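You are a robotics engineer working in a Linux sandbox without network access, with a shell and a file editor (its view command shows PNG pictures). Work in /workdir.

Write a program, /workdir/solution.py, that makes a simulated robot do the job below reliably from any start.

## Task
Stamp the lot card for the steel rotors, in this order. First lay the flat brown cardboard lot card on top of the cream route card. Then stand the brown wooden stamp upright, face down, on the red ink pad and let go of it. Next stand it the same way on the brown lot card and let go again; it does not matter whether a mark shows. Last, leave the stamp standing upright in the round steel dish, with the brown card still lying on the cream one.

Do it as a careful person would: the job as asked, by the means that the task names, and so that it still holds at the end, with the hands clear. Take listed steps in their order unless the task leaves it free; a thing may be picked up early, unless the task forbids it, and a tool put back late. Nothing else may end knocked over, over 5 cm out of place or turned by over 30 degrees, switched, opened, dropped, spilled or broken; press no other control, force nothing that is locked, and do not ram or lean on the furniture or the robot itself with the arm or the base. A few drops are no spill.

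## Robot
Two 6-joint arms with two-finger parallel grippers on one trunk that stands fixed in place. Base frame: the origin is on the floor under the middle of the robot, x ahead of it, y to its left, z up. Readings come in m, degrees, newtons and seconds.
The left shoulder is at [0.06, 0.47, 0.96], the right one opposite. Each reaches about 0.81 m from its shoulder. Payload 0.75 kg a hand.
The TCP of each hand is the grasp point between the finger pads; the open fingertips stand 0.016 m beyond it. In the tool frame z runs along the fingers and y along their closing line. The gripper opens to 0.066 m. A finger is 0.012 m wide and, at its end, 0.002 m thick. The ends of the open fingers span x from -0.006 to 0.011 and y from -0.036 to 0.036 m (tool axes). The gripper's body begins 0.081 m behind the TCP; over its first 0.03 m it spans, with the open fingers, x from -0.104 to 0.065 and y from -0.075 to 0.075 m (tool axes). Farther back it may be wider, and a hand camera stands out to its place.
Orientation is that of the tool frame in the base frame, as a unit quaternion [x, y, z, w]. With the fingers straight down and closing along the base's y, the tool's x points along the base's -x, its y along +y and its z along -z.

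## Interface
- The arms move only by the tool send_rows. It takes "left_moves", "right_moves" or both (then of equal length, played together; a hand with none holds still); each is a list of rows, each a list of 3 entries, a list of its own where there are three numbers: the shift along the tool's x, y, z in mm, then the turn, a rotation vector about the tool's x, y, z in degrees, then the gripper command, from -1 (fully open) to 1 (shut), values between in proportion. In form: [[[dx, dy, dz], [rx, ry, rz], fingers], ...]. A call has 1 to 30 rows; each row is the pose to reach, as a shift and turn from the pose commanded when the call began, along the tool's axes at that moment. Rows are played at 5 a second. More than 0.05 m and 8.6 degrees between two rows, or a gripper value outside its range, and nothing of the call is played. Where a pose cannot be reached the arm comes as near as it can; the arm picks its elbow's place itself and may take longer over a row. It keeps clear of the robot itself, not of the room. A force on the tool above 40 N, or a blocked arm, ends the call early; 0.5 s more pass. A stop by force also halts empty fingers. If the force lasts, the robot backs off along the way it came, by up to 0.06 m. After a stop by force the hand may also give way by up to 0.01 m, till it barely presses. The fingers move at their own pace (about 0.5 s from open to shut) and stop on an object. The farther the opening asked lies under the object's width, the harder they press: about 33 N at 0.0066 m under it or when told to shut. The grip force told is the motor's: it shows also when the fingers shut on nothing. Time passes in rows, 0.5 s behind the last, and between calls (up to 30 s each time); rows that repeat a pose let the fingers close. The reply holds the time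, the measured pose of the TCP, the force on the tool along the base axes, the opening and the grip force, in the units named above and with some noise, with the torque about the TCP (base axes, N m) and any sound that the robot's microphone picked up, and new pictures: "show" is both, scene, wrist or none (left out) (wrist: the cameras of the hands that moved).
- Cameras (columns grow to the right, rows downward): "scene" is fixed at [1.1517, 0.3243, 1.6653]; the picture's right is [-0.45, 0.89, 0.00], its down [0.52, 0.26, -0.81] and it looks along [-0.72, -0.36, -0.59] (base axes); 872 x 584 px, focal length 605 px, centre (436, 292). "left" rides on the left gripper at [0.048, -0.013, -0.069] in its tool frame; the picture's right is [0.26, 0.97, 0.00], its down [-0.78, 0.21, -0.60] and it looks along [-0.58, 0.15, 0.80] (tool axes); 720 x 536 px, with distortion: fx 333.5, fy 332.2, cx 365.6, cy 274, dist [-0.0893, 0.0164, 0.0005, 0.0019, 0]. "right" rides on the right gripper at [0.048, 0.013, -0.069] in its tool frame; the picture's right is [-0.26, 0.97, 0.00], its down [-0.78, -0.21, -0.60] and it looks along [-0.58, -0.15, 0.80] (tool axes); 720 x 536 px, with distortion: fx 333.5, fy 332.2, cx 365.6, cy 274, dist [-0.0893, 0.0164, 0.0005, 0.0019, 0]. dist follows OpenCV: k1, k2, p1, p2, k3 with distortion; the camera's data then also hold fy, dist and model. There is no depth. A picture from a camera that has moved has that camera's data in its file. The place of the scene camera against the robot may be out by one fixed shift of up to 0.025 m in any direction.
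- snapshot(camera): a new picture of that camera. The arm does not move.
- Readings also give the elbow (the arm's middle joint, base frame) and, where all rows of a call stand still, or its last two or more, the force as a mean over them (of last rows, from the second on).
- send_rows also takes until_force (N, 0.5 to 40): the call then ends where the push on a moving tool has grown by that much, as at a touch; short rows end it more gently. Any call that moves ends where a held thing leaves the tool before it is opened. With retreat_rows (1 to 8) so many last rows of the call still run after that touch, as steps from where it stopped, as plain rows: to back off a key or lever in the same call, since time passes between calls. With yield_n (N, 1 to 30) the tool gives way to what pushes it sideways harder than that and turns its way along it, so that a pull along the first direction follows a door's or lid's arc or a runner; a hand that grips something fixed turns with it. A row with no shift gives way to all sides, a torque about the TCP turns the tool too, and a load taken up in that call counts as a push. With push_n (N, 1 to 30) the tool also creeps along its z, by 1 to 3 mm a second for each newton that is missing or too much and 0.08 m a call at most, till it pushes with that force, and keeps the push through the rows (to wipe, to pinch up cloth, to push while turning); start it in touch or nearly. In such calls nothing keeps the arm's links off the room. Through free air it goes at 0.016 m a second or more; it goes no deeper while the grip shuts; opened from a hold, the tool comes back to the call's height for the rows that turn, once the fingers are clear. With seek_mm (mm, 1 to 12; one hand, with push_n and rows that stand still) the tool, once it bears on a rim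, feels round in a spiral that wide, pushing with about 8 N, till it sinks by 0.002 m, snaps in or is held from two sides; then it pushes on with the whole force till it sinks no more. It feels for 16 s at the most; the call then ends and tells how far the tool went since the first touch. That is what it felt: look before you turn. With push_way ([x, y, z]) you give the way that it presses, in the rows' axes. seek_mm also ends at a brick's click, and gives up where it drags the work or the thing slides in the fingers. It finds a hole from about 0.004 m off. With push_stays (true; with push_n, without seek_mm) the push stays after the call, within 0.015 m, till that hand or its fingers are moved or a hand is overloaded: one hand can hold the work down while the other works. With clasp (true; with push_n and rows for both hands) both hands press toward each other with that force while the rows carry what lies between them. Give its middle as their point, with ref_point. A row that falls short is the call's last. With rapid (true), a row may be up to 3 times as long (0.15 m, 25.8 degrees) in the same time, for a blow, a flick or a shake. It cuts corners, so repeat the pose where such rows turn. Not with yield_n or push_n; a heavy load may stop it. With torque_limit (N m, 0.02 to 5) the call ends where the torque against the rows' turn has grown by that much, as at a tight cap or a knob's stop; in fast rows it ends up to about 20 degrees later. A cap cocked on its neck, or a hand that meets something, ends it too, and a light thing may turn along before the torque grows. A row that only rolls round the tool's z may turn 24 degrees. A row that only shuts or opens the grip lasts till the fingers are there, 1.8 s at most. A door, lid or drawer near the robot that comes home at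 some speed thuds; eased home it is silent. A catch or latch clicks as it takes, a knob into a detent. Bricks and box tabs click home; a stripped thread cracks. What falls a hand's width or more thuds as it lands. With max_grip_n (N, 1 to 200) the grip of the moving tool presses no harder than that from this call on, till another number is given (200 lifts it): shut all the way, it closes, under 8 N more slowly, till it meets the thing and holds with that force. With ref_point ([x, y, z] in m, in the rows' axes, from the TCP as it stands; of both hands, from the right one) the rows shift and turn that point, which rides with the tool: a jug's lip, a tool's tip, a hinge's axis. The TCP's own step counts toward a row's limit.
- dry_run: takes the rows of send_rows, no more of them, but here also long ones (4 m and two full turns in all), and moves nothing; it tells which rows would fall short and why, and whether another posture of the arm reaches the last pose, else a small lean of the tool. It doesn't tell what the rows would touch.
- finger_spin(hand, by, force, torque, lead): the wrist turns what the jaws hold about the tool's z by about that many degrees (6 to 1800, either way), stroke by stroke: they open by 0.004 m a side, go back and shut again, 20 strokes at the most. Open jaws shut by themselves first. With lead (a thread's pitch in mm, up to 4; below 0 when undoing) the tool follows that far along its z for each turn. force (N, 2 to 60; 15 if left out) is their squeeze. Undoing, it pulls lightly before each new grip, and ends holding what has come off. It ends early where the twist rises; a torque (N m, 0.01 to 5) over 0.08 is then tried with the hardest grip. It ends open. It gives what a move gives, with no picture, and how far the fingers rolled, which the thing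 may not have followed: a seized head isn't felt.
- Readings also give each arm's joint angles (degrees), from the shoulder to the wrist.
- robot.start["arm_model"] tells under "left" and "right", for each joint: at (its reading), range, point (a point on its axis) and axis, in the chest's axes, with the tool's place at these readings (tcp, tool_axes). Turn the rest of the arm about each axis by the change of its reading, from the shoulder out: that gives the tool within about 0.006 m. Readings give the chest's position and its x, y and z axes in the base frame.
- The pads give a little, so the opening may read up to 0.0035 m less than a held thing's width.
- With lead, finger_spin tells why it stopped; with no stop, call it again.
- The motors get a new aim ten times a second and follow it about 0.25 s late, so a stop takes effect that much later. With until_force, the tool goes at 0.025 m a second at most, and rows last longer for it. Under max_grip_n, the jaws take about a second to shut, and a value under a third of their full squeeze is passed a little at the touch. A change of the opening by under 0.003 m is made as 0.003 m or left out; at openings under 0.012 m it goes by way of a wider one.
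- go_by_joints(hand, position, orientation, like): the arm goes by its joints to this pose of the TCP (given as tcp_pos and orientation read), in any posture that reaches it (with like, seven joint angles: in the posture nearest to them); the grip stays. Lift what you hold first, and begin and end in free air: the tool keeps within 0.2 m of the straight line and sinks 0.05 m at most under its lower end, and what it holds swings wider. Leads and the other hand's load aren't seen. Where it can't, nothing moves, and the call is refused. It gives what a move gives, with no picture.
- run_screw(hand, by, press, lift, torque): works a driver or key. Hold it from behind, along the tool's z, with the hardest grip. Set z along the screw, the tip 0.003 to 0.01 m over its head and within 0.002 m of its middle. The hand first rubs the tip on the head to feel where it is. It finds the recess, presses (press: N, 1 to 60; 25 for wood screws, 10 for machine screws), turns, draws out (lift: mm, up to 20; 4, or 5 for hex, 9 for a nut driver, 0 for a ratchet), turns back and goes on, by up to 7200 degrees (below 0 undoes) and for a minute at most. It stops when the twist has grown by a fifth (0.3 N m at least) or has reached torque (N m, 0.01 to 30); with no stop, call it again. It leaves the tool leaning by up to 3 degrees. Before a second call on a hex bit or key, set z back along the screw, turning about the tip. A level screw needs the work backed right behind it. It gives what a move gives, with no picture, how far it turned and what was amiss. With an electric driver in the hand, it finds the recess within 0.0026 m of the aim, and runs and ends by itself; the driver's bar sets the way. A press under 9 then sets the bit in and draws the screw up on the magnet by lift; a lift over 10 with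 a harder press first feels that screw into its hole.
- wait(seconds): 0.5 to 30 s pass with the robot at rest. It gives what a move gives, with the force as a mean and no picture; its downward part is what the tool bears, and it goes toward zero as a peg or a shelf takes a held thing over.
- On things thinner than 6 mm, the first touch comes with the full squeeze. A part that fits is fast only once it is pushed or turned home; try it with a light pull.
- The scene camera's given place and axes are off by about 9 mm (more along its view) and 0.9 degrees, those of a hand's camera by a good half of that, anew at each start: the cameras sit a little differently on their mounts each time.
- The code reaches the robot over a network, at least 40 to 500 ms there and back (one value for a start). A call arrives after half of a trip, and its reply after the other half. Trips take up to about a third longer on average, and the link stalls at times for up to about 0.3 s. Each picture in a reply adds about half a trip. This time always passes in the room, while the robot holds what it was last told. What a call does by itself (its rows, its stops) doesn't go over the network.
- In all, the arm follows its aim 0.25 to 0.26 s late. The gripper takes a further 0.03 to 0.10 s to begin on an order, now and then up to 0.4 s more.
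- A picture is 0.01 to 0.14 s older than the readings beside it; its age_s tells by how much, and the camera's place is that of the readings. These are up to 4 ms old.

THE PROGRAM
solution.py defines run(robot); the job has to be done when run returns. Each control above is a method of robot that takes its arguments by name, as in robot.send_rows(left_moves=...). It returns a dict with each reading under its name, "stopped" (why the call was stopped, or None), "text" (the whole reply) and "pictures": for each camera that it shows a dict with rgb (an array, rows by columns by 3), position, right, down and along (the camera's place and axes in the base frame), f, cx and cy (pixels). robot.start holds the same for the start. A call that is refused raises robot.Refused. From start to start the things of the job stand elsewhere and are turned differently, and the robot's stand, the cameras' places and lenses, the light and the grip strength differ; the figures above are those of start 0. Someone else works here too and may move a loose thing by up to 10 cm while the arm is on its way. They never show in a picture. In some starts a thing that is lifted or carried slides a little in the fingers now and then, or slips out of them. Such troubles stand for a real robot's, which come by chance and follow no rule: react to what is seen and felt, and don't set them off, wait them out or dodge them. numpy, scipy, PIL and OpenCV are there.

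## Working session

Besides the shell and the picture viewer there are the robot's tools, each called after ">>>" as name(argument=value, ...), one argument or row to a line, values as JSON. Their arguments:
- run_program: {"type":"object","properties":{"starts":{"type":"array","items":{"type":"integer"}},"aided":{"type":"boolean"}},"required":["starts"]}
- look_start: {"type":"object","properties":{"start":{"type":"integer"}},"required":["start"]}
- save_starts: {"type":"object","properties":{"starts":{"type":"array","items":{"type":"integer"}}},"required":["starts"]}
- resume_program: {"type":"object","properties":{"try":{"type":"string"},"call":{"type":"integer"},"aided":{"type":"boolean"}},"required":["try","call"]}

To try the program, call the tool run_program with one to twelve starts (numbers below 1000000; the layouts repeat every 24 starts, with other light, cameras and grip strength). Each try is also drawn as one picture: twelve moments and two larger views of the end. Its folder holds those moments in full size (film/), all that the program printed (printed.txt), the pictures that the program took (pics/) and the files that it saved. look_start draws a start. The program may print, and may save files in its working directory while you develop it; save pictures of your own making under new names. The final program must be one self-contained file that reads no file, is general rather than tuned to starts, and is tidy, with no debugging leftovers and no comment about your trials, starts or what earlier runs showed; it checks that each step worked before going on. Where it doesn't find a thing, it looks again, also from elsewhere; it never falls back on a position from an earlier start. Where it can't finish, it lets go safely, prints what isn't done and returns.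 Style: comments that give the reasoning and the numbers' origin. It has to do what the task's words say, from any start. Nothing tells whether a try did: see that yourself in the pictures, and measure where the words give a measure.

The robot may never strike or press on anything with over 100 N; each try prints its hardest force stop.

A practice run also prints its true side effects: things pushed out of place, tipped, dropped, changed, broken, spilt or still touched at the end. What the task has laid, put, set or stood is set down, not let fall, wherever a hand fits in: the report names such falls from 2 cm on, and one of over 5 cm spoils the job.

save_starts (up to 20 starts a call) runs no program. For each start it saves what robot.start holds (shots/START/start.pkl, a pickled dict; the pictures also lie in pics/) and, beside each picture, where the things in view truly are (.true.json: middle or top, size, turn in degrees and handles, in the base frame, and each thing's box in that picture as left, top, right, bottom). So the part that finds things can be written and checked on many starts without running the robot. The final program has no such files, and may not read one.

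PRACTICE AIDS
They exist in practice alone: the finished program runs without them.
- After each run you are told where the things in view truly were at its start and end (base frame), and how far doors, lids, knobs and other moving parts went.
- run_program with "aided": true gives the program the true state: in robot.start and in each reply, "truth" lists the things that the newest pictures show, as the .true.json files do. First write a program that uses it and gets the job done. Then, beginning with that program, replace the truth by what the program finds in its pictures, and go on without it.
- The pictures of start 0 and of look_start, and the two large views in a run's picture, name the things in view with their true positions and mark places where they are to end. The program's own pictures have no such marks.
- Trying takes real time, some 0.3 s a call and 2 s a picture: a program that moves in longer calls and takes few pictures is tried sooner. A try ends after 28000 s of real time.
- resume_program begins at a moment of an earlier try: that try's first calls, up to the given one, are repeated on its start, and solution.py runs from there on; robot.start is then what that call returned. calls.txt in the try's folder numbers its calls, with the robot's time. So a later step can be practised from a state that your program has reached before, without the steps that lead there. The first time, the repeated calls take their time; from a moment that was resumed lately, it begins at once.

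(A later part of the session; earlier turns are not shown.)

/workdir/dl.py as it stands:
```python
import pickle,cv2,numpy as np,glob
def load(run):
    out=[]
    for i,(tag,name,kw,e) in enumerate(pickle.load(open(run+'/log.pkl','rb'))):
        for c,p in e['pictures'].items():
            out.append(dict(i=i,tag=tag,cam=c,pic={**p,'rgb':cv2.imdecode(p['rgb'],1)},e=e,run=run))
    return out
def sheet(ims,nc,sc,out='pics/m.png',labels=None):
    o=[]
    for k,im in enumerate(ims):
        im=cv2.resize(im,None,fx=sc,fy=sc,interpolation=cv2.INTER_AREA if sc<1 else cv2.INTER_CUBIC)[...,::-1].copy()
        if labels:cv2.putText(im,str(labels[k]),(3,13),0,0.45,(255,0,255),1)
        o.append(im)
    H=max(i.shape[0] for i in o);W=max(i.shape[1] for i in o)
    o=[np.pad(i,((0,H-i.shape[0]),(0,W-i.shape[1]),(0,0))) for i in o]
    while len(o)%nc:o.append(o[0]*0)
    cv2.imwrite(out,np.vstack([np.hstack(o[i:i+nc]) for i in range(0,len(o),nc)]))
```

```bash
cd /workdir; cat src/g_stamp.py; echo -----; cat e9.py; echo -----; cat dev.py; echo -----; cat mk.sh
```

```text
# ---------------------------------------------------------------------------------- the stamp

# Poses (position, heading, pitch) from which the left hand's camera sweeps the table.
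TABLE_SWEEP = [((0.27, 0.11, 1.17), 0, 90), ((0.34, 0.06, 1.08), 0, 85), ((0.34, 0.24, 1.12), 0, 85),
               ((0.42, 0.10, 1.10), -20, 70), ((0.30, -0.03, 1.08), -30, 70)]
CARRY = TABLE + DISH_HEIGHT + KNOB_HEIGHT + 0.027   # TCP height at which the stamp clears the dish
# Where the stamp is stood: the height of the surface and the thing's outline.
STANDS = {"pad": (TABLE + PAD_HEIGHT, PAD_OUTLINE),
          "card": (TABLE + CARD_THICKNESS, CARD_OUTLINE),
          "dish": (TABLE + 0.010, ring(DISH_FLOOR, 0)[:, :2])}


class StampWork:
    """The stamp is taken by its knob and set down at the same pitch, so that it stays upright."""

    def __init__(self, hand):
        self.hand = hand
        self.known = {}         # name: Found, as last seen
        self.level = TABLE      # what the stamp stands on

    def find(self, name, view, centre, half, **errors):
        if name == "stamp":
            return find_stamp(view, centre, half, self.level, **errors)
        if name == "card":
            return find_card(view, centre, half, TABLE, **errors)
        return (find_pad if name == "pad" else find_dish)(view, centre, half, **errors)

    def sweep(self, names):
        """Look over the table from above, from two poses at least, till the things are found."""
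        hand, seen = self.hand, {}
        for count, (p, heading, pitch) in enumerate(TABLE_SWEEP):
            hand.travel(np.array(p), tool_frame(heading, pitch), 1.05, FULL_OPENING)
            view = hand.look()
            hand.calibrate(view)
            for name in names:
                # From so far a fit cannot tell the hand's tilt.
                found = self.find(name, view, np.array([0.42, 0.07]), (0.24, 0.42), tilt_error=1)
                if found and (name not in seen or found.score > seen[name].score):
                    seen[name] = found
            if count and all(name in seen and seen[name].score > 0.4 for name in names):
                break
        self.known.update(seen)

    def locate(self, name):
        """A close look at a thing; if it is not where it was, it is sought first."""
        hand = self.hand
        for attempt in range(4):
            if name in self.known:
                guess = self.known.pop(name).p
                heading = hand.bearing(guess) / 2
                hand.travel(*hand.vantage(guess, 0.27 if name == "dish" else 0.24, 85 - 5 * attempt,
                                          heading), CARRY + 0.04, FULL_OPENING)
                found = self.find(name, hand.look(), guess, 0.14)
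                if found:
                    self.known[name] = found
                    if gap(found.p, guess) < 0.06:
                        return found
                    continue
            self.sweep([name])
        raise Trouble("the %s was not found" % name)

    def room(self, p, R):
        """Height of the gripper over what may lie under it. Beyond the dish and beyond the cards
        stand boxes of up to 0.12 m, behind the latter the rotors; the robot's own plate
        reaches to x = 0.20 m and is 0.10 m over the table."""
        x, y, z = (GRIPPER @ R.T + p).T
        dish, card = self.known["dish"].p, self.known["card"].p
        beyond_cards = y < card[1] - 0.13
        return np.min(z - np.select(
            [beyond_cards & (x > card[0] + 0.09), beyond_cards | (y > dish[1] + 0.08) | (x < 0.215),
             np.abs(np.hypot(x - dish[0], y - dish[1]) - DISH_RIM) < 0.02],
            [ROTOR_TOP, TABLE + 0.12, TABLE + DISH_HEIGHT], TABLE + PAD_HEIGHT))

    def best_heading(self, knob, pitch):
        """(cost, tool axes) for holding the knob at a place with this pitch."""
        hand, best = self.hand, (np.inf, None)
        bearing = hand.bearing(knob)
        for turned in (0, 10, 20, 30, 45, 60, 75, -10, -20):
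            R = tool_frame(bearing + turned, pitch)
            spare = 0.015 * way(bearing)    # for what a closer look may still correct
            if all(hand.reaches(p, R) for p in (knob + spare, at_height(knob, CARRY) + spare,
                                                knob - 0.10 * R[:, 2])):
                cost = 0.05 * abs(turned) + 2000 * max(0.015 - self.room(knob, R), 0)
                best = min(best, (cost, R), key=lambda choice: choice[0])
        return best

    def plan(self, start, goal):
        """Tool axes for taking the knob at one place and leaving it at another: as steep as the
        arm reaches both, and clear of the things around."""
        plans = []
        for pitch in range(85, 29, -5):
            (cost, take), (more, leave) = (self.best_heading(p, pitch) for p in (start, goal))
            plans.append((cost + more - 0.3 * pitch, take, leave))
        cost, take, leave = min(plans, key=lambda plan: plan[0])
        if cost == np.inf:
            raise Trouble("the stamp or its place is out of reach")
        return take, leave

    def knob_over(self, name):
        """Where the knob is when the stamp stands on a thing. A little nearer to the arm, a far
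        card is reached with a steeper hand, and the camera's stalk stays outside the dish."""
        p = self.known[name].p
        nearer = {"pad": 0, "card": np.clip(gap(p, self.hand.shoulder) - 0.66, 0, 0.025), "dish": 0.01}[name]
        return at_height(p - nearer * way(self.hand.bearing(p)), STANDS[name][0] + KNOB_HEIGHT)

    def take(self, stamp, R):
        """Close in along the fingers, aiming anew at each stop, and grip the knob."""
        hand, knob = self.hand, stamp.p + KNOB_HEIGHT * UP
        hand.travel(knob - 0.10 * R[:, 2], R, CARRY + 0.03, FULL_OPENING)
        for back, within in ((0.045, 0.05), (0.0, 0.025), (0.0, 0.02)):
            stamp = self.find("stamp", hand.look(), knob, within)
            if stamp is None:
                break
            self.known["stamp"] = stamp
            knob = stamp.p + (KNOB_HEIGHT - stamp.view.rise) * UP
            if np.linalg.norm(knob - hand.p) > 0.003 and not hand.move(knob - back * R[:, 2], R, step=0.008):
                break
        else:
            hand.set_fingers(0.0, rows=10)
            if self.holding():
                shape = HANDLE + [np.vstack([ring(0.03, -0.003), ring(0.03, 0.021)])]
                hand.held = [(part - KNOB_HEIGHT * UP) @ hand.R for part in shape]
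                return True
            hand.set_fingers(FULL_OPENING, rows=5)
        hand.move(knob - 0.10 * R[:, 2], R)
        return False

    def holding(self):
        return self.hand.width > KNOB_RADIUS

    def lookout(self, view, name, R):
        """The nearest pose with these tool axes from which the thing shows past the stamp."""
        hand, found, goal = self.hand, self.known[name], self.knob_over(name)
        outline = STANDS[name][1]
        points = np.c_[outline, np.zeros(len(outline))] @ spin(found.yaw).T + found.p
        points = ((points[:, None] + points) / 2).reshape(-1, 3)
        ahead, left = way(heading_of(R[:, 2])), way(heading_of(R[:, 2]) + 90)

        def worth(p):
            shown = view.shows((points - p) @ R @ hand.R.T + hand.p).mean()
            return min(shown, 0.75) - 2 * np.linalg.norm(p - goal)

        spots = [at_height(goal - back * ahead + side * left, CARRY + up)
                 for back in np.arange(-0.03, 0.19, 0.03) for side in np.arange(-0.12, 0.13, 0.03)
                 for up in (0, 0.03, 0.06)]
        return max((p for p in spots if hand.reaches(p, R) and self.room(p, R) > 0.02),
                   key=worth, default=at_height(goal, CARRY))

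    def carry(self, name, R):
        """Bring the held stamp over a thing and set it down."""
        hand = self.hand
        if not hand.move(at_height(hand.p, CARRY), step=0.008):
            return False
        view = hand.look()
        for _ in range(3):
            if not hand.travel(self.lookout(view, name, R), R, CARRY):
                return False
            view, before = hand.look(), self.known[name]
            found = self.find(name, view, before.p, 0.14)
            if found and gap(found.p, before.p) < 0.03:
                self.known[name] = found._replace(p=(found.p + before.p) / 2)
                break
            self.known[name] = found or before
        goal = self.knob_over(name)
        return hand.travel(goal + 0.035 * UP, R, CARRY) and hand.touch_down(goal, R, 0.017)

    def let_go(self):
        hand = self.hand
        hand.set_fingers(FULL_OPENING, rows=8)
        hand.held = []
        hand.move(hand.p - 0.04 * hand.R[:, 2], step=0.008)
        hand.move(hand.p - 0.04 * hand.R[:, 2] + 0.03 * UP)

    def stand_on(self, name):
        for _ in range(4):
            self.locate(name)
            stamp = self.locate("stamp")
            take, leave = self.plan(stamp.p + KNOB_HEIGHT * UP, self.knob_over(name))
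            if not self.take(stamp, take):
                continue
            self.carry(name, leave)
            self.known["stamp"] = stamp._replace(p=at_height(self.hand.p, STANDS[name][0]))
            self.level = STANDS[name][0]
            self.let_go()
            self.locate("stamp")
            return


-----
def run(robot):
    robot=REC[0]=Rec(robot);hand=Hand(robot,'right');W=CardWork(hand)
    try:
        hand.calibrate(hand.view(robot.start))
        hand.move(np.array([0.32,-0.42,1.18]),tool_frame(0,90),step=0.03)
        hand.move(np.array([0.33,-0.14,1.10]),tool_frame(0,90),step=0.03)
        hand.calibrate(hand.look())
        route=find_route_card(hand.look(),np.array([0.42,-0.05]),(0.2,0.25))
        hand.travel(np.array([0.48,-0.37,1.20]),tool_frame(0,55),1.15)
        v=hand.look();hand.calibrate(v)
        card=find_card(v,np.array([0.7,-0.37]),(0.2,0.3),ROTOR_TOP,tilt_error=1)
        for k in range(6):
            card=W.study(card.p)
            g=W.pinch_pose(card.p,W.facing(card),0.010)
            if g:
                held=W.pinch(card,*g)
                if held:break
            else:
                shift,twist=W.plan_drag(card);n=np.linalg.norm(shift)
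                shift=shift*(1-0.025/n if n>0.05 else 1);W.drag(card,shift,np.clip(1.5*twist,-30,30))
                card=card._replace(p=card.p+shift)
        route=W.lay(route,*held)
        hand.travel(*hand.vantage(route.p,0.25,85,30),1.0)
        find_card(hand.look(),route.p,0.15,TABLE)
        hand.travel(np.array([0.3,-0.45,1.17]),tool_frame(0,90),1.12)
        L=Hand(robot,'left');L.calibrate(L.view(robot.start));S=StampWork(L)
        S.sweep(['stamp','pad','dish','card'])
        for n in('pad','card','dish'):S.stand_on(n)
    finally:robot.save()
-----
import pickle
np.set_printoptions(precision=4,suppress=True,linewidth=160)
HANDS={}
class Rec:
    """development wrapper: logs replies"""
    def __init__(s,r):
        s.r=r;s.start=r.start;s.Refused=r.Refused;s.log=[];s.last=dict(r.start);s.T={};s.tag='start';s.n=0;s.note(r.start,'start',{})
    def note(s,r,name,kw):
        import sys
        s.last={**s.last,**r}
        if 'pictures' not in r:s.last['pictures']={}
        for t in r.get('truth',[]) or []:s.T[t['name']+(str(np.round(t['centre'],2)) if 'rotor' in t['name'] else '')]=t
        e=dict(s.last);e['pictures']={c:{**p,'rgb':cv2.imencode('.png',p['rgb'])[1]} for c,p in (r.get('pictures') or {}).items()}
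        f=sys._getframe();st=[]
        while f:
            if f.f_code.co_filename==Rec.note.__code__.co_filename and f.f_code.co_name not in('note','<lambda>','run','play','look','w','<genexpr>'):st.append(f.f_code.co_name)
            f=f.f_back
        s.tag='/'.join(st[::-1][-3:]) if name!='start' else 'start'
        if name=='snapshot' and kw['camera'] in HANDS:e['mount']=HANDS[kw['camera']].mount;e['held']=HANDS[kw['camera']].held
        if r.get('stopped'):print('  STOP',s.n,s.tag,r['stopped'])
        e['T']=dict(s.T);s.log.append((s.tag,name,kw,e));s.n+=1;return r
    def __getattr__(s,name):
        return lambda **kw:s.note(getattr(s.r,name)(**kw),name,kw)
    def save(s):pickle.dump(s.log,open('log.pkl','wb'))
REC=[None]
_hi=Hand.__init__
def _init(s,robot,side):_hi(s,robot,side);HANDS[side]=s
Hand.__init__=_init
def tru(n):
    t=REC[0].T.get(n)
    return (np.array(t.get('centre',t.get('top'))),t['yaw'],t.get('tilt')) if t else (np.zeros(3),0,0)
def spy(fn,n):
    def w(view,*a,**k):
        f=fn(view,*a,**k);P,yaw,tilt=tru(n);r=REC[0]
        print(' #%d %s %s'%(r.n-1,r.tag,n[:5]),'none' if f is None else '%.2f err(%.0f %.0f) dyaw %.0f lean(%.1f %.1f) rise %.0f'%(f.score,*(1000*(f.p-P)[:2]),wrap(f.yaw-yaw,180),*np.degrees(rotvec(f.view.lean)[:2]),1000*f.view.rise),'true',P,yaw,tilt)
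        return f
    return w
find_card=spy(find_card,'lot card');find_pad=spy(find_pad,'ink pad');find_stamp=spy(find_stamp,'inspection stamp');find_dish=spy(find_dish,'dish');find_route_card=spy(find_route_card,'route card')
def spym(cls,name):
    fn=getattr(cls,name)
    def w(s,*a,**k):
        o=fn(s,*a,**k);h=s if isinstance(s,Hand) else s.hand
        if name=='touch_down':print(' #%d touch'%(REC[0].n-1),o,'off',((h.p-a[0])*1000).round(),'z %.4f'%h.p[2])
        elif name=='set_fingers':print(' #%d fingers'%(REC[0].n-1),a[0],h.width)
        else:print(' #%d %s'%(REC[0].n-1,name),o)
        return o
    setattr(cls,name,w)
spym(Hand,'touch_down');spym(Hand,'set_fingers');spym(CardWork,'plan_drag');spym(CardWork,'pinch')
_plan=StampWork.plan
def _pl(s,a,b):
    o=_plan(s,a,b);print(' plan',[(round(heading_of(R[:,2])),round(np.degrees(np.arcsin(-R[2,2]))),round(1000*s.room(p,R))) for R,p in zip(o,(a,b))]);return o
StampWork.plan=_pl
-----
#!/bin/bash
cat src/*.py dev.py "$@" > solution.py
```

View /workdir/start0/pics/000_scene.png

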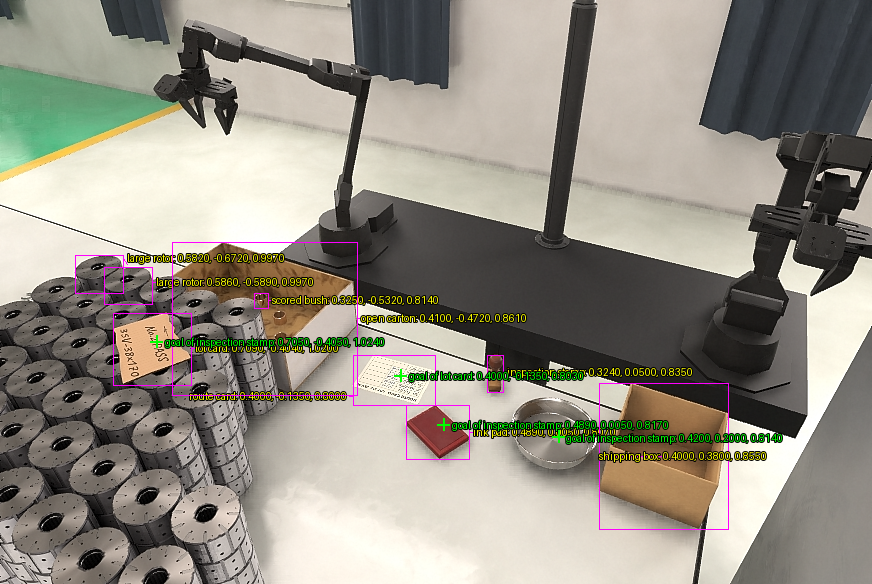

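```bash
cd /workdir; ls runs | tail; ls runs/018_start14; cat runs/018_start14/printed.txt | cut -c1-200; tail -3 runs/018_start14/calls.txt | cut -c1-200; cat sh.py S.py td.py
```

```text
013_start5
013_start9
014_start0
015_start0
016_start0
016_start1
016_start19
017_start0
018_start0
018_start14
calls.txt
film
film.png
log.pkl
pics
printed.txt
solution.py
 #4  route 0.74 err(24 -22) dyaw 2 lean(0.0 0.0) rise 0 true [ 0.4   -0.185  0.8  ] -84.0 0
 #6  lot c 0.89 err(-8 -8) dyaw -32 lean(2.7 2.1) rise -0 true [ 0.709 -0.454  1.02 ] -90.0 0
 #8 study lot c 0.97 err(-5 -1) dyaw -35 lean(5.3 0.8) rise 4 true [ 0.709 -0.454  1.02 ] -90.0 0
 #8 plan_drag (array([-0.1504,  0.0224,  0.    ]), 0)
 #10 drag lot c 0.98 err(-2 7) dyaw -34 lean(5.8 0.6) rise 3 true [ 0.709 -0.454  1.02 ] -90.0 0
 #15 touch 1.0409 off [0. 2. 6.] z 1.0406
 #23 study lot c 0.97 err(-5 -1) dyaw -35 lean(5.7 0.5) rise 3 true [ 0.59  -0.442  1.02 ] -95.0 0
 #23 plan_drag (array([-0.0391,  0.0085,  0.    ]), 0)
 #25 drag lot c 0.95 err(-1 4) dyaw -33 lean(5.9 0.5) rise 3 true [ 0.59  -0.442  1.02 ] -95.0 0
 #30 touch 1.0408 off [2. 1. 6.] z 1.0400
 #35 study lot c 0.94 err(-5 -2) dyaw -35 lean(5.6 -0.2) rise -1 true [ 0.552 -0.436  1.02 ] -96.0 0
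 #38 pinch lot c 0.97 err(6 25) dyaw -30 lean(4.9 5.9) rise -6 true [ 0.552 -0.436  1.02 ] -96.0 0
 #42 fingers 0.0 0.0019
 #42 pinch (array([-0.0073,  0.    ,  0.0327]), np.float64(0.0))
 #48 lay route 0.80 err(12 -16) dyaw 4 lean(0.0 0.0) rise 0 true [ 0.4   -0.185  0.8  ] -84.0 0
 #56 touch 0.8753 off [ 0.  1. -0.] z 0.8729
 #57 fingers 0.066 0.0659
 #62  lot c 0.97 err(5 -3) dyaw -32 lean(3.4 1.7) rise 6 true [ 0.414 -0.193  0.802] -45.0 0
 #65 sweep inspe 0.71 err(-2 22) dyaw -51 lean(0.7 0.3) rise 16 true [ 0.407 -0.046  0.835] 64.0 0
 #65 sweep ink p 0.92 err(18 20) dyaw 2 lean(-0.1 -1.8) rise 28 true [0.52  0.06  0.807] -55.0 0
 #65 sweep dish 0.77 err(-9 15) dyaw 2 lean(0.0 0.0) rise 0 true [0.357 0.151 0.814] -2.0 None
 #65 sweep lot c 0.97 err(15 6) dyaw -32 lean(-0.8 -1.4) rise 24 true [ 0.414 -0.193  0.802] -45.0 0
 #67 sweep inspe 0.94 err(4 14) dyaw -62 lean(0.3 -0.3) rise 13 true [ 0.407 -0.046  0.835] 64.0 0
 #67 sweep ink p 0.96 err(9 25) dyaw 2 lean(0.7 -1.4) rise 18 true [0.52  0.06  0.807] -55.0 0
 #67 sweep dish 0.85 err(-9 15) dyaw 2 lean(0.0 0.0) rise 0 true [0.357 0.151 0.814] -2.0 None
 #67 sweep lot c 0.98 err(10 10) dyaw -31 lean(-0.1 -1.2) rise 14 true [ 0.414 -0.193  0.802] -45.0 0
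 #69 stand_on/locate ink p 0.98 err(8 4) dyaw 3 lean(-1.5 -2.9) rise 7 true [0.52  0.06  0.807] -55.0 0
 #71 stand_on/locate inspe 0.96 err(11 9) dyaw -62 lean(-0.8 -1.6) rise 9 true [ 0.407 -0.046  0.835] 64.0 0
 plan [(-55, 65, 25), (-41, 65, 39)]
 #73 stand_on/take inspe 0.96 err(10 4) dyaw -61 lean(-0.5 -2.8) rise 7 true [ 0.407 -0.046  0.835] 64.0 0
 #75 stand_on/take inspe 0.97 err(9 5) dyaw -66 lean(-1.3 -3.6) rise 3 true [ 0.407 -0.046  0.835] 64.0 0
 #77 stand_on/take inspe 0.97 err(8 5) dyaw -62 lean(-2.0 -4.1) rise 2 true [ 0.407 -0.046  0.835] 64.0 0
 #78 fingers 0.0 0.0221
 #82 stand_on/carry ink p 0.99 err(9 21) dyaw 2 lean(3.9 -5.0) rise -0 true [0.52  0.06  0.807] -55.0 0
 #92 touch 0.8662 off [ 1. -2. -4.] z 0.8659
 #93 fingers 0.066 0.0659
 #97 stand_on/locate inspe 0.94 err(3 10) dyaw -76 lean(0.2 -0.4) rise 6 true [0.519 0.065 0.849] 77.0 0
 #99 stand_on/locate lot c 0.96 err(16 15) dyaw -30 lean(-0.3 -2.4) rise 3 true [ 0.414 -0.193  0.802] -45.0 0
 #101 stand_on/locate inspe 0.96 err(3 9) dyaw -74 lean(0.2 -0.5) rise 5 true [0.519 0.065 0.849] 77.0 0
 plan [(-21, 35, 24), (-50, 35, 26)]
 #103 stand_on/take inspe 0.94 err(28 17) dyaw -78 lean(0.7 -1.9) rise -3 true [0.519 0.065 0.849] 77.0 0
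 #105 stand_on/take inspe 0.96 err(22 12) dyaw -76 lean(0.4 -2.9) rise -4 true [0.519 0.065 0.849] 77.0 0
 #107 stand_on/take inspe 0.86 err(18 12) dyaw 72 lean(0.3 -2.9) rise -3 true [0.519 0.065 0.849] 77.0 0
 #109 fingers 0.0 0.0224
 #113 stand_on/carry lot c 0.71 err(-25 40) dyaw 53 lean(0.1 -1.0) rise 1 true [ 0.414 -0.193  0.802] -45.0 0
 #115 stand_on/carry lot c 0.88 err(21 22) dyaw -29 lean(-0.2 -2.0) rise 4 true [ 0.414 -0.193  0.802] -45.0 0
 #117 stand_on/carry lot c 0.69 err(-28 39) dyaw 54 lean(-0.2 -0.7) rise 0 true [ 0.414 -0.193  0.802] -45.0 0
 #128 touch 0.8556 off [ 2.  0. -4.] z 0.8548
 #129 fingers 0.066 0.0656
 #133 stand_on/locate inspe 0.96 err(13 11) dyaw -48 lean(-0.9 -1.0) rise 6 true [ 0.358 -0.142  0.838] 48.0 0
 #135 stand_on/locate dish 0.72 err(-5 13) dyaw 2 lean(0.0 0.0) rise 0 true [0.357 0.151 0.814] -2.0 None
 #137 stand_on/locate inspe 0.95 err(11 12) dyaw -49 lean(-0.8 -0.5) rise 6 true [ 0.358 -0.142  0.838] 48.0 0
 plan [(-63, 50, 29), (14, 50, 28)]
 #139 stand_on/take inspe 0.95 err(14 7) dyaw -49 lean(0.0 -3.1) rise 5 true [ 0.358 -0.142  0.838] 48.0 0
 #141 stand_on/take inspe 0.96 err(13 4) dyaw -48 lean(-1.8 -3.6) rise 3 true [ 0.358 -0.142  0.838] 48.0 0
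 #143 stand_on/take inspe 0.94 err(11 5) dyaw -52 lean(-3.2 -4.7) rise 2 true [ 0.358 -0.142  0.838] 48.0 0
 #144 fingers 0.0 0.0221
 #148 stand_on/carry dish 0.36 err(-1 17) dyaw 2 lean(0.0 0.0) rise 0 true [0.357 0.151 0.814] -2.0 None
 #156 touch 0.87 off [-1. -1.  2.] z 0.8682
 #157 fingers 0.066 0.0659
 #161 stand_on/locate inspe 0.94 err(4 9) dyaw 57 lean(0.5 -1.0) rise 3 true [0.332 0.159 0.849] 123.0 0
159 244.5 s send_rows
160 247.1 s send_rows
161 247.2 s snapshot
from S import *
import sys
# sh.py run scale ncols idx...
r=glob.glob('runs/'+sys.argv[1]+'*')[0];ims=[];lab=[];idx=[int(a) for a in sys.argv[4:]]
for d in views(r):
    if d['i'] in idx or not idx:ims.append(over(d['v']));lab.append('%d %s'%(d['i'],d['tag']))
sheet(ims,int(sys.argv[3]),float(sys.argv[2]),labels=lab)
import glob
for f in sorted(glob.glob('/workdir/src/*.py')):exec(compile(open(f).read(),f,'exec'))
from dl import *
np.set_printoptions(precision=4,suppress=True,linewidth=170)
def epose(e,h):return np.array(e[h+'_tcp_pos']),Rotation.from_quat(e[h+'_orientation']).as_matrix()
class FR:
    start=pickle.load(open('/workdir/shots/0/start.pkl','rb'))
def views(run,caltags=('start','surveyA','surveyB','surveyR','rotorsA','survey')):
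    D=load(run);eyes={h:Hand(FR,h) for h in('left','right')}
    for d in D:
        if d['cam']=='scene':d['v']=View(d['pic'],np.array(d['pic']['position']));continue
        y=eyes[d['cam']];y.read(d['e']);r={'pictures':{d['cam']:d['pic']}}
        if 'mount' in d['e']:y.mount=d['e']['mount'];y.held=d['e']['held']
        elif d['tag'] in caltags:y.calibrate(y.view(r))
        d['v']=y.view(r);d['mount']=y.mount;d['R']=y.R;d['p']=y.p
    return D
def tpos(d,n):
    t=d['e']['T'][n];return np.array(t.get('centre',t.get('top'))),t['yaw']
def over(v,pts=None,hid=True):
    im=v.rgb.copy()
    if hid:im[v.hidden&~grow(v.hidden,-2)]=(0,255,255)
    if pts is not None:
        for u in v.pixels(pts):cv2.circle(im,tuple(u.round().astype(int)),1,(0,255,0),-1)
    return im
from S import *
import sys
for r in sorted(glob.glob('runs/'+sys.argv[1]+'*')):
    print(r);L=pickle.load(open(r+'/log.pkl','rb'))
    for i,(tag,name,kw,e) in enumerate(L):
        if name=='send_rows' and int(sys.argv[2])<=i<=int(sys.argv[3]):
            h='left' if 'left_moves' in kw else 'right';p,R=epose(L[i-1][3],h);row=kw[h+'_moves'][-1]
            d=np.array(e[h+'_tcp_pos'])
            print(i,tag[-22:],'cmd',(R@row[0]).round(1),'moved',((d-p)*1000).round(1),'z %.4f'%d[2],'F',e[h+'_ft_force'],e[h+'_gripper_width'])
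```

```bash
cd /workdir; python sh.py 018_start14 0.6 3 82 113 115 117 133 148
```

```text
(no output)
```

View /workdir/pics/m.png

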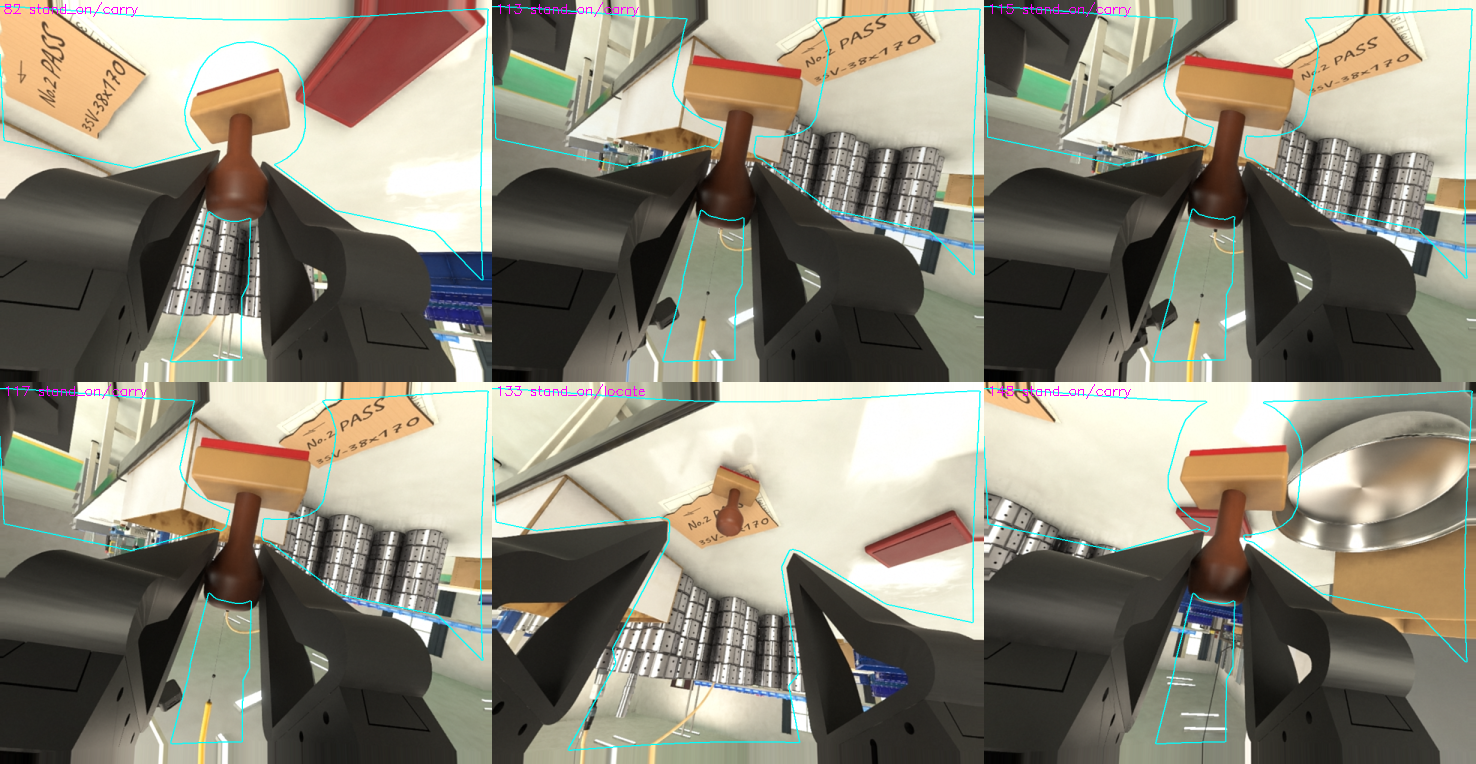

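```bash
cd /workdir; python sh.py 018_start14 0.6 3 4 35 38 48 62 161
```

```text
(no output)
```

View /workdir/pics/m.png

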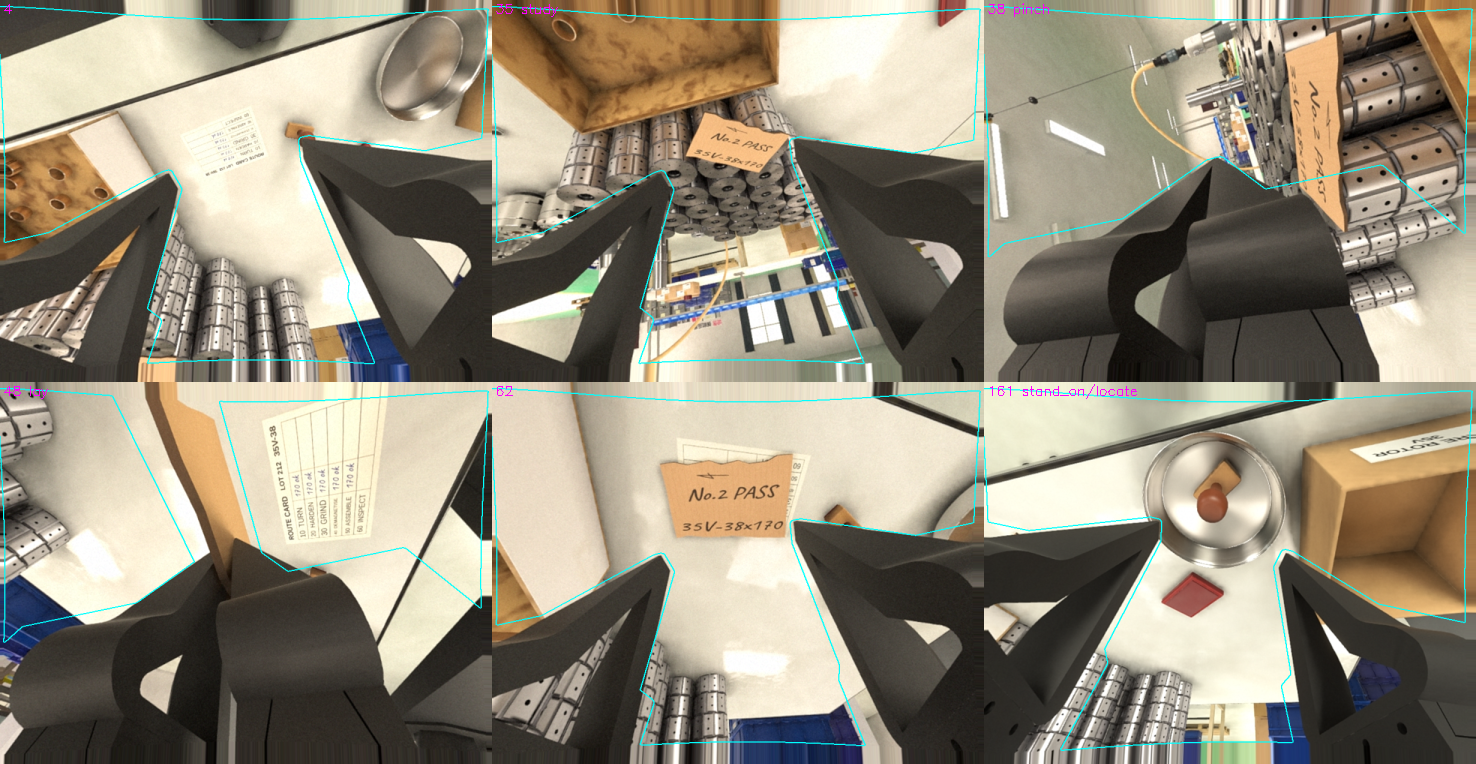

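```bash
cd /workdir; python - <<'E'
import json,glob
for f in sorted(glob.glob('shots/0/pics/*scene*.true.json')):
    for t in json.load(open(f)):
        if 'rotor' not in t['name'] and 'bush' not in t['name']:print(t)
E
cat dl.py; cat v8.py | head -30
```

```text
import pickle,cv2,numpy as np,glob
def load(run):
    out=[]
    for i,(tag,name,kw,e) in enumerate(pickle.load(open(run+'/log.pkl','rb'))):
        for c,p in e['pictures'].items():
            out.append(dict(i=i,tag=tag,cam=c,pic={**p,'rgb':cv2.imdecode(p['rgb'],1)},e=e,run=run))
    return out
def sheet(ims,nc,sc,out='pics/m.png',labels=None):
    o=[]
    for k,im in enumerate(ims):
        im=cv2.resize(im,None,fx=sc,fy=sc,interpolation=cv2.INTER_AREA if sc<1 else cv2.INTER_CUBIC)[...,::-1].copy()
        if labels:cv2.putText(im,str(labels[k]),(3,13),0,0.45,(255,0,255),1)
        o.append(im)
    H=max(i.shape[0] for i in o);W=max(i.shape[1] for i in o)
    o=[np.pad(i,((0,H-i.shape[0]),(0,W-i.shape[1]),(0,0))) for i in o]
    while len(o)%nc:o.append(o[0]*0)
    cv2.imwrite(out,np.vstack([np.hstack(o[i:i+nc]) for i in range(0,len(o),nc)]))
from S import *
ims=[];keep=[]
for r in ['runs/017_start0']+sorted(glob.glob('runs/013*')):
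  for d in views(r):
    if d['tag'].endswith('take') or d['tag'][:5]=='stamp':
        P,yaw=tpos(d,'ink pad');f=find_pad(d['v'],P,0.1)
        if not f or f.score<0.9:continue
        S_,sy=tpos(d,'inspection stamp');v=copy.copy(f.view);v.tcp=v.tcp+v.rise*UP
        m=coloured(v,(9,38),0.2);g=find_stamp(v,S_,0.05,TABLE,tilt_error=0.01,height_error=1e-4)
        g2=find_stamp(v,S_,0.05,TABLE)
        if g is None or g2 is None:continue
        print(r[5:],d['i'],'%.2f %.2f'%(g.score,g2.score),((g.p-S_-(f.p-P))[:2]*1000).round(),((g2.p-S_-(f.p-P))[:2]*1000).round(),np.degrees(rotvec(g2.view.lean)).round(1),round(g2.view.rise*1000))
        im=over(g.view,g.view.contour(placed(HANDLE,g.p,0)),False);im[m&~grow(m,-1)]=(255,0,255)
        u=v.pixels(g.p+0.035*UP).astype(int);ims.append(im[max(u[1]-100,0):u[1]+100,u[0]-75:u[0]+75]);keep.append((v,m,g.p))
sheet(ims[:10],5,2)
pickle.dump([(v.__dict__,m,p) for v,m,p in keep],open('/tmp/keep.pkl','wb'))Traceback (most recent call last):
  File "<stdin>", line 4, in <module>
TypeError: string indices must be integers, not 'str'
```

```bash
cd /workdir; python - <<'E'
import json,glob
f=sorted(glob.glob('shots/0/pics/*scene*.true.json'))[0]
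d=json.load(open(f));print(type(d),list(d)[:10])
for k,v in d.items():
    if isinstance(v,list):
        for t in v:
            if 'rotor' not in str(t) and 'bush' not in str(t):print(k,t)
    else:print(k,str(v)[:300])
E
```

```text
<class 'dict'> ['time_s', 'things']
time_s 0.0
things {'name': 'lot card', 'centre': [0.709, -0.404, 1.02], 'size': [0.166, 0.155, 0.003], 'yaw': -90.0, 'tilt': 0, 'foot_top_z': [1.018, 1.021], 'box': [113, 313, 191, 385]}
things {'name': 'route card', 'centre': [0.4, -0.135, 0.8], 'size': [0.14, 0.1, 0.0], 'yaw': -84.0, 'tilt': 0, 'foot_top_z': [0.8, 0.8], 'box': [353, 355, 435, 405]}
things {'name': 'inspection stamp', 'centre': [0.324, 0.05, 0.835], 'size': [0.048, 0.028, 0.07], 'yaw': -155.0, 'tilt': 0, 'foot_top_z': [0.8, 0.87], 'box': [487, 355, 503, 392]}
things {'name': 'ink pad', 'centre': [0.489, 0.005, 0.807], 'size': [0.1, 0.07, 0.014], 'yaw': -115.0, 'tilt': 0, 'foot_top_z': [0.8, 0.814], 'box': [406, 405, 469, 459]}
things {'name': 'dish', 'top': [0.42, 0.2, 0.814], 'size': [0.094, 0.094], 'yaw': -1.0}
things {'name': 'shipping box', 'centre': [0.4, 0.38, 0.855], 'size': [0.16, 0.16, 0.11], 'yaw': -90.0, 'tilt': 0, 'foot_top_z': [0.8, 0.91], 'box': [599, 383, 728, 529]}
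things {'name': 'right parts cupboard door', 'centre': [0.329, 0.818, 0.92], 'handles': [[0.28, 0.984, 1.05]], 'moves': 'turns', 'axis': [0.0, 0.0, 1.0], 'pivot': [0.32, 0.606, 0.92], 'now': 0.0, 'shut_open': [0.0, 105.0]}
things {'name': 'open carton', 'centre': [0.41, -0.472, 0.861], 'size': [0.36, 0.24, 0.122], 'yaw': -90.0, 'tilt': 0, 'foot_top_z': [0.8, 0.922], 'box': [172, 242, 357, 395]}
```

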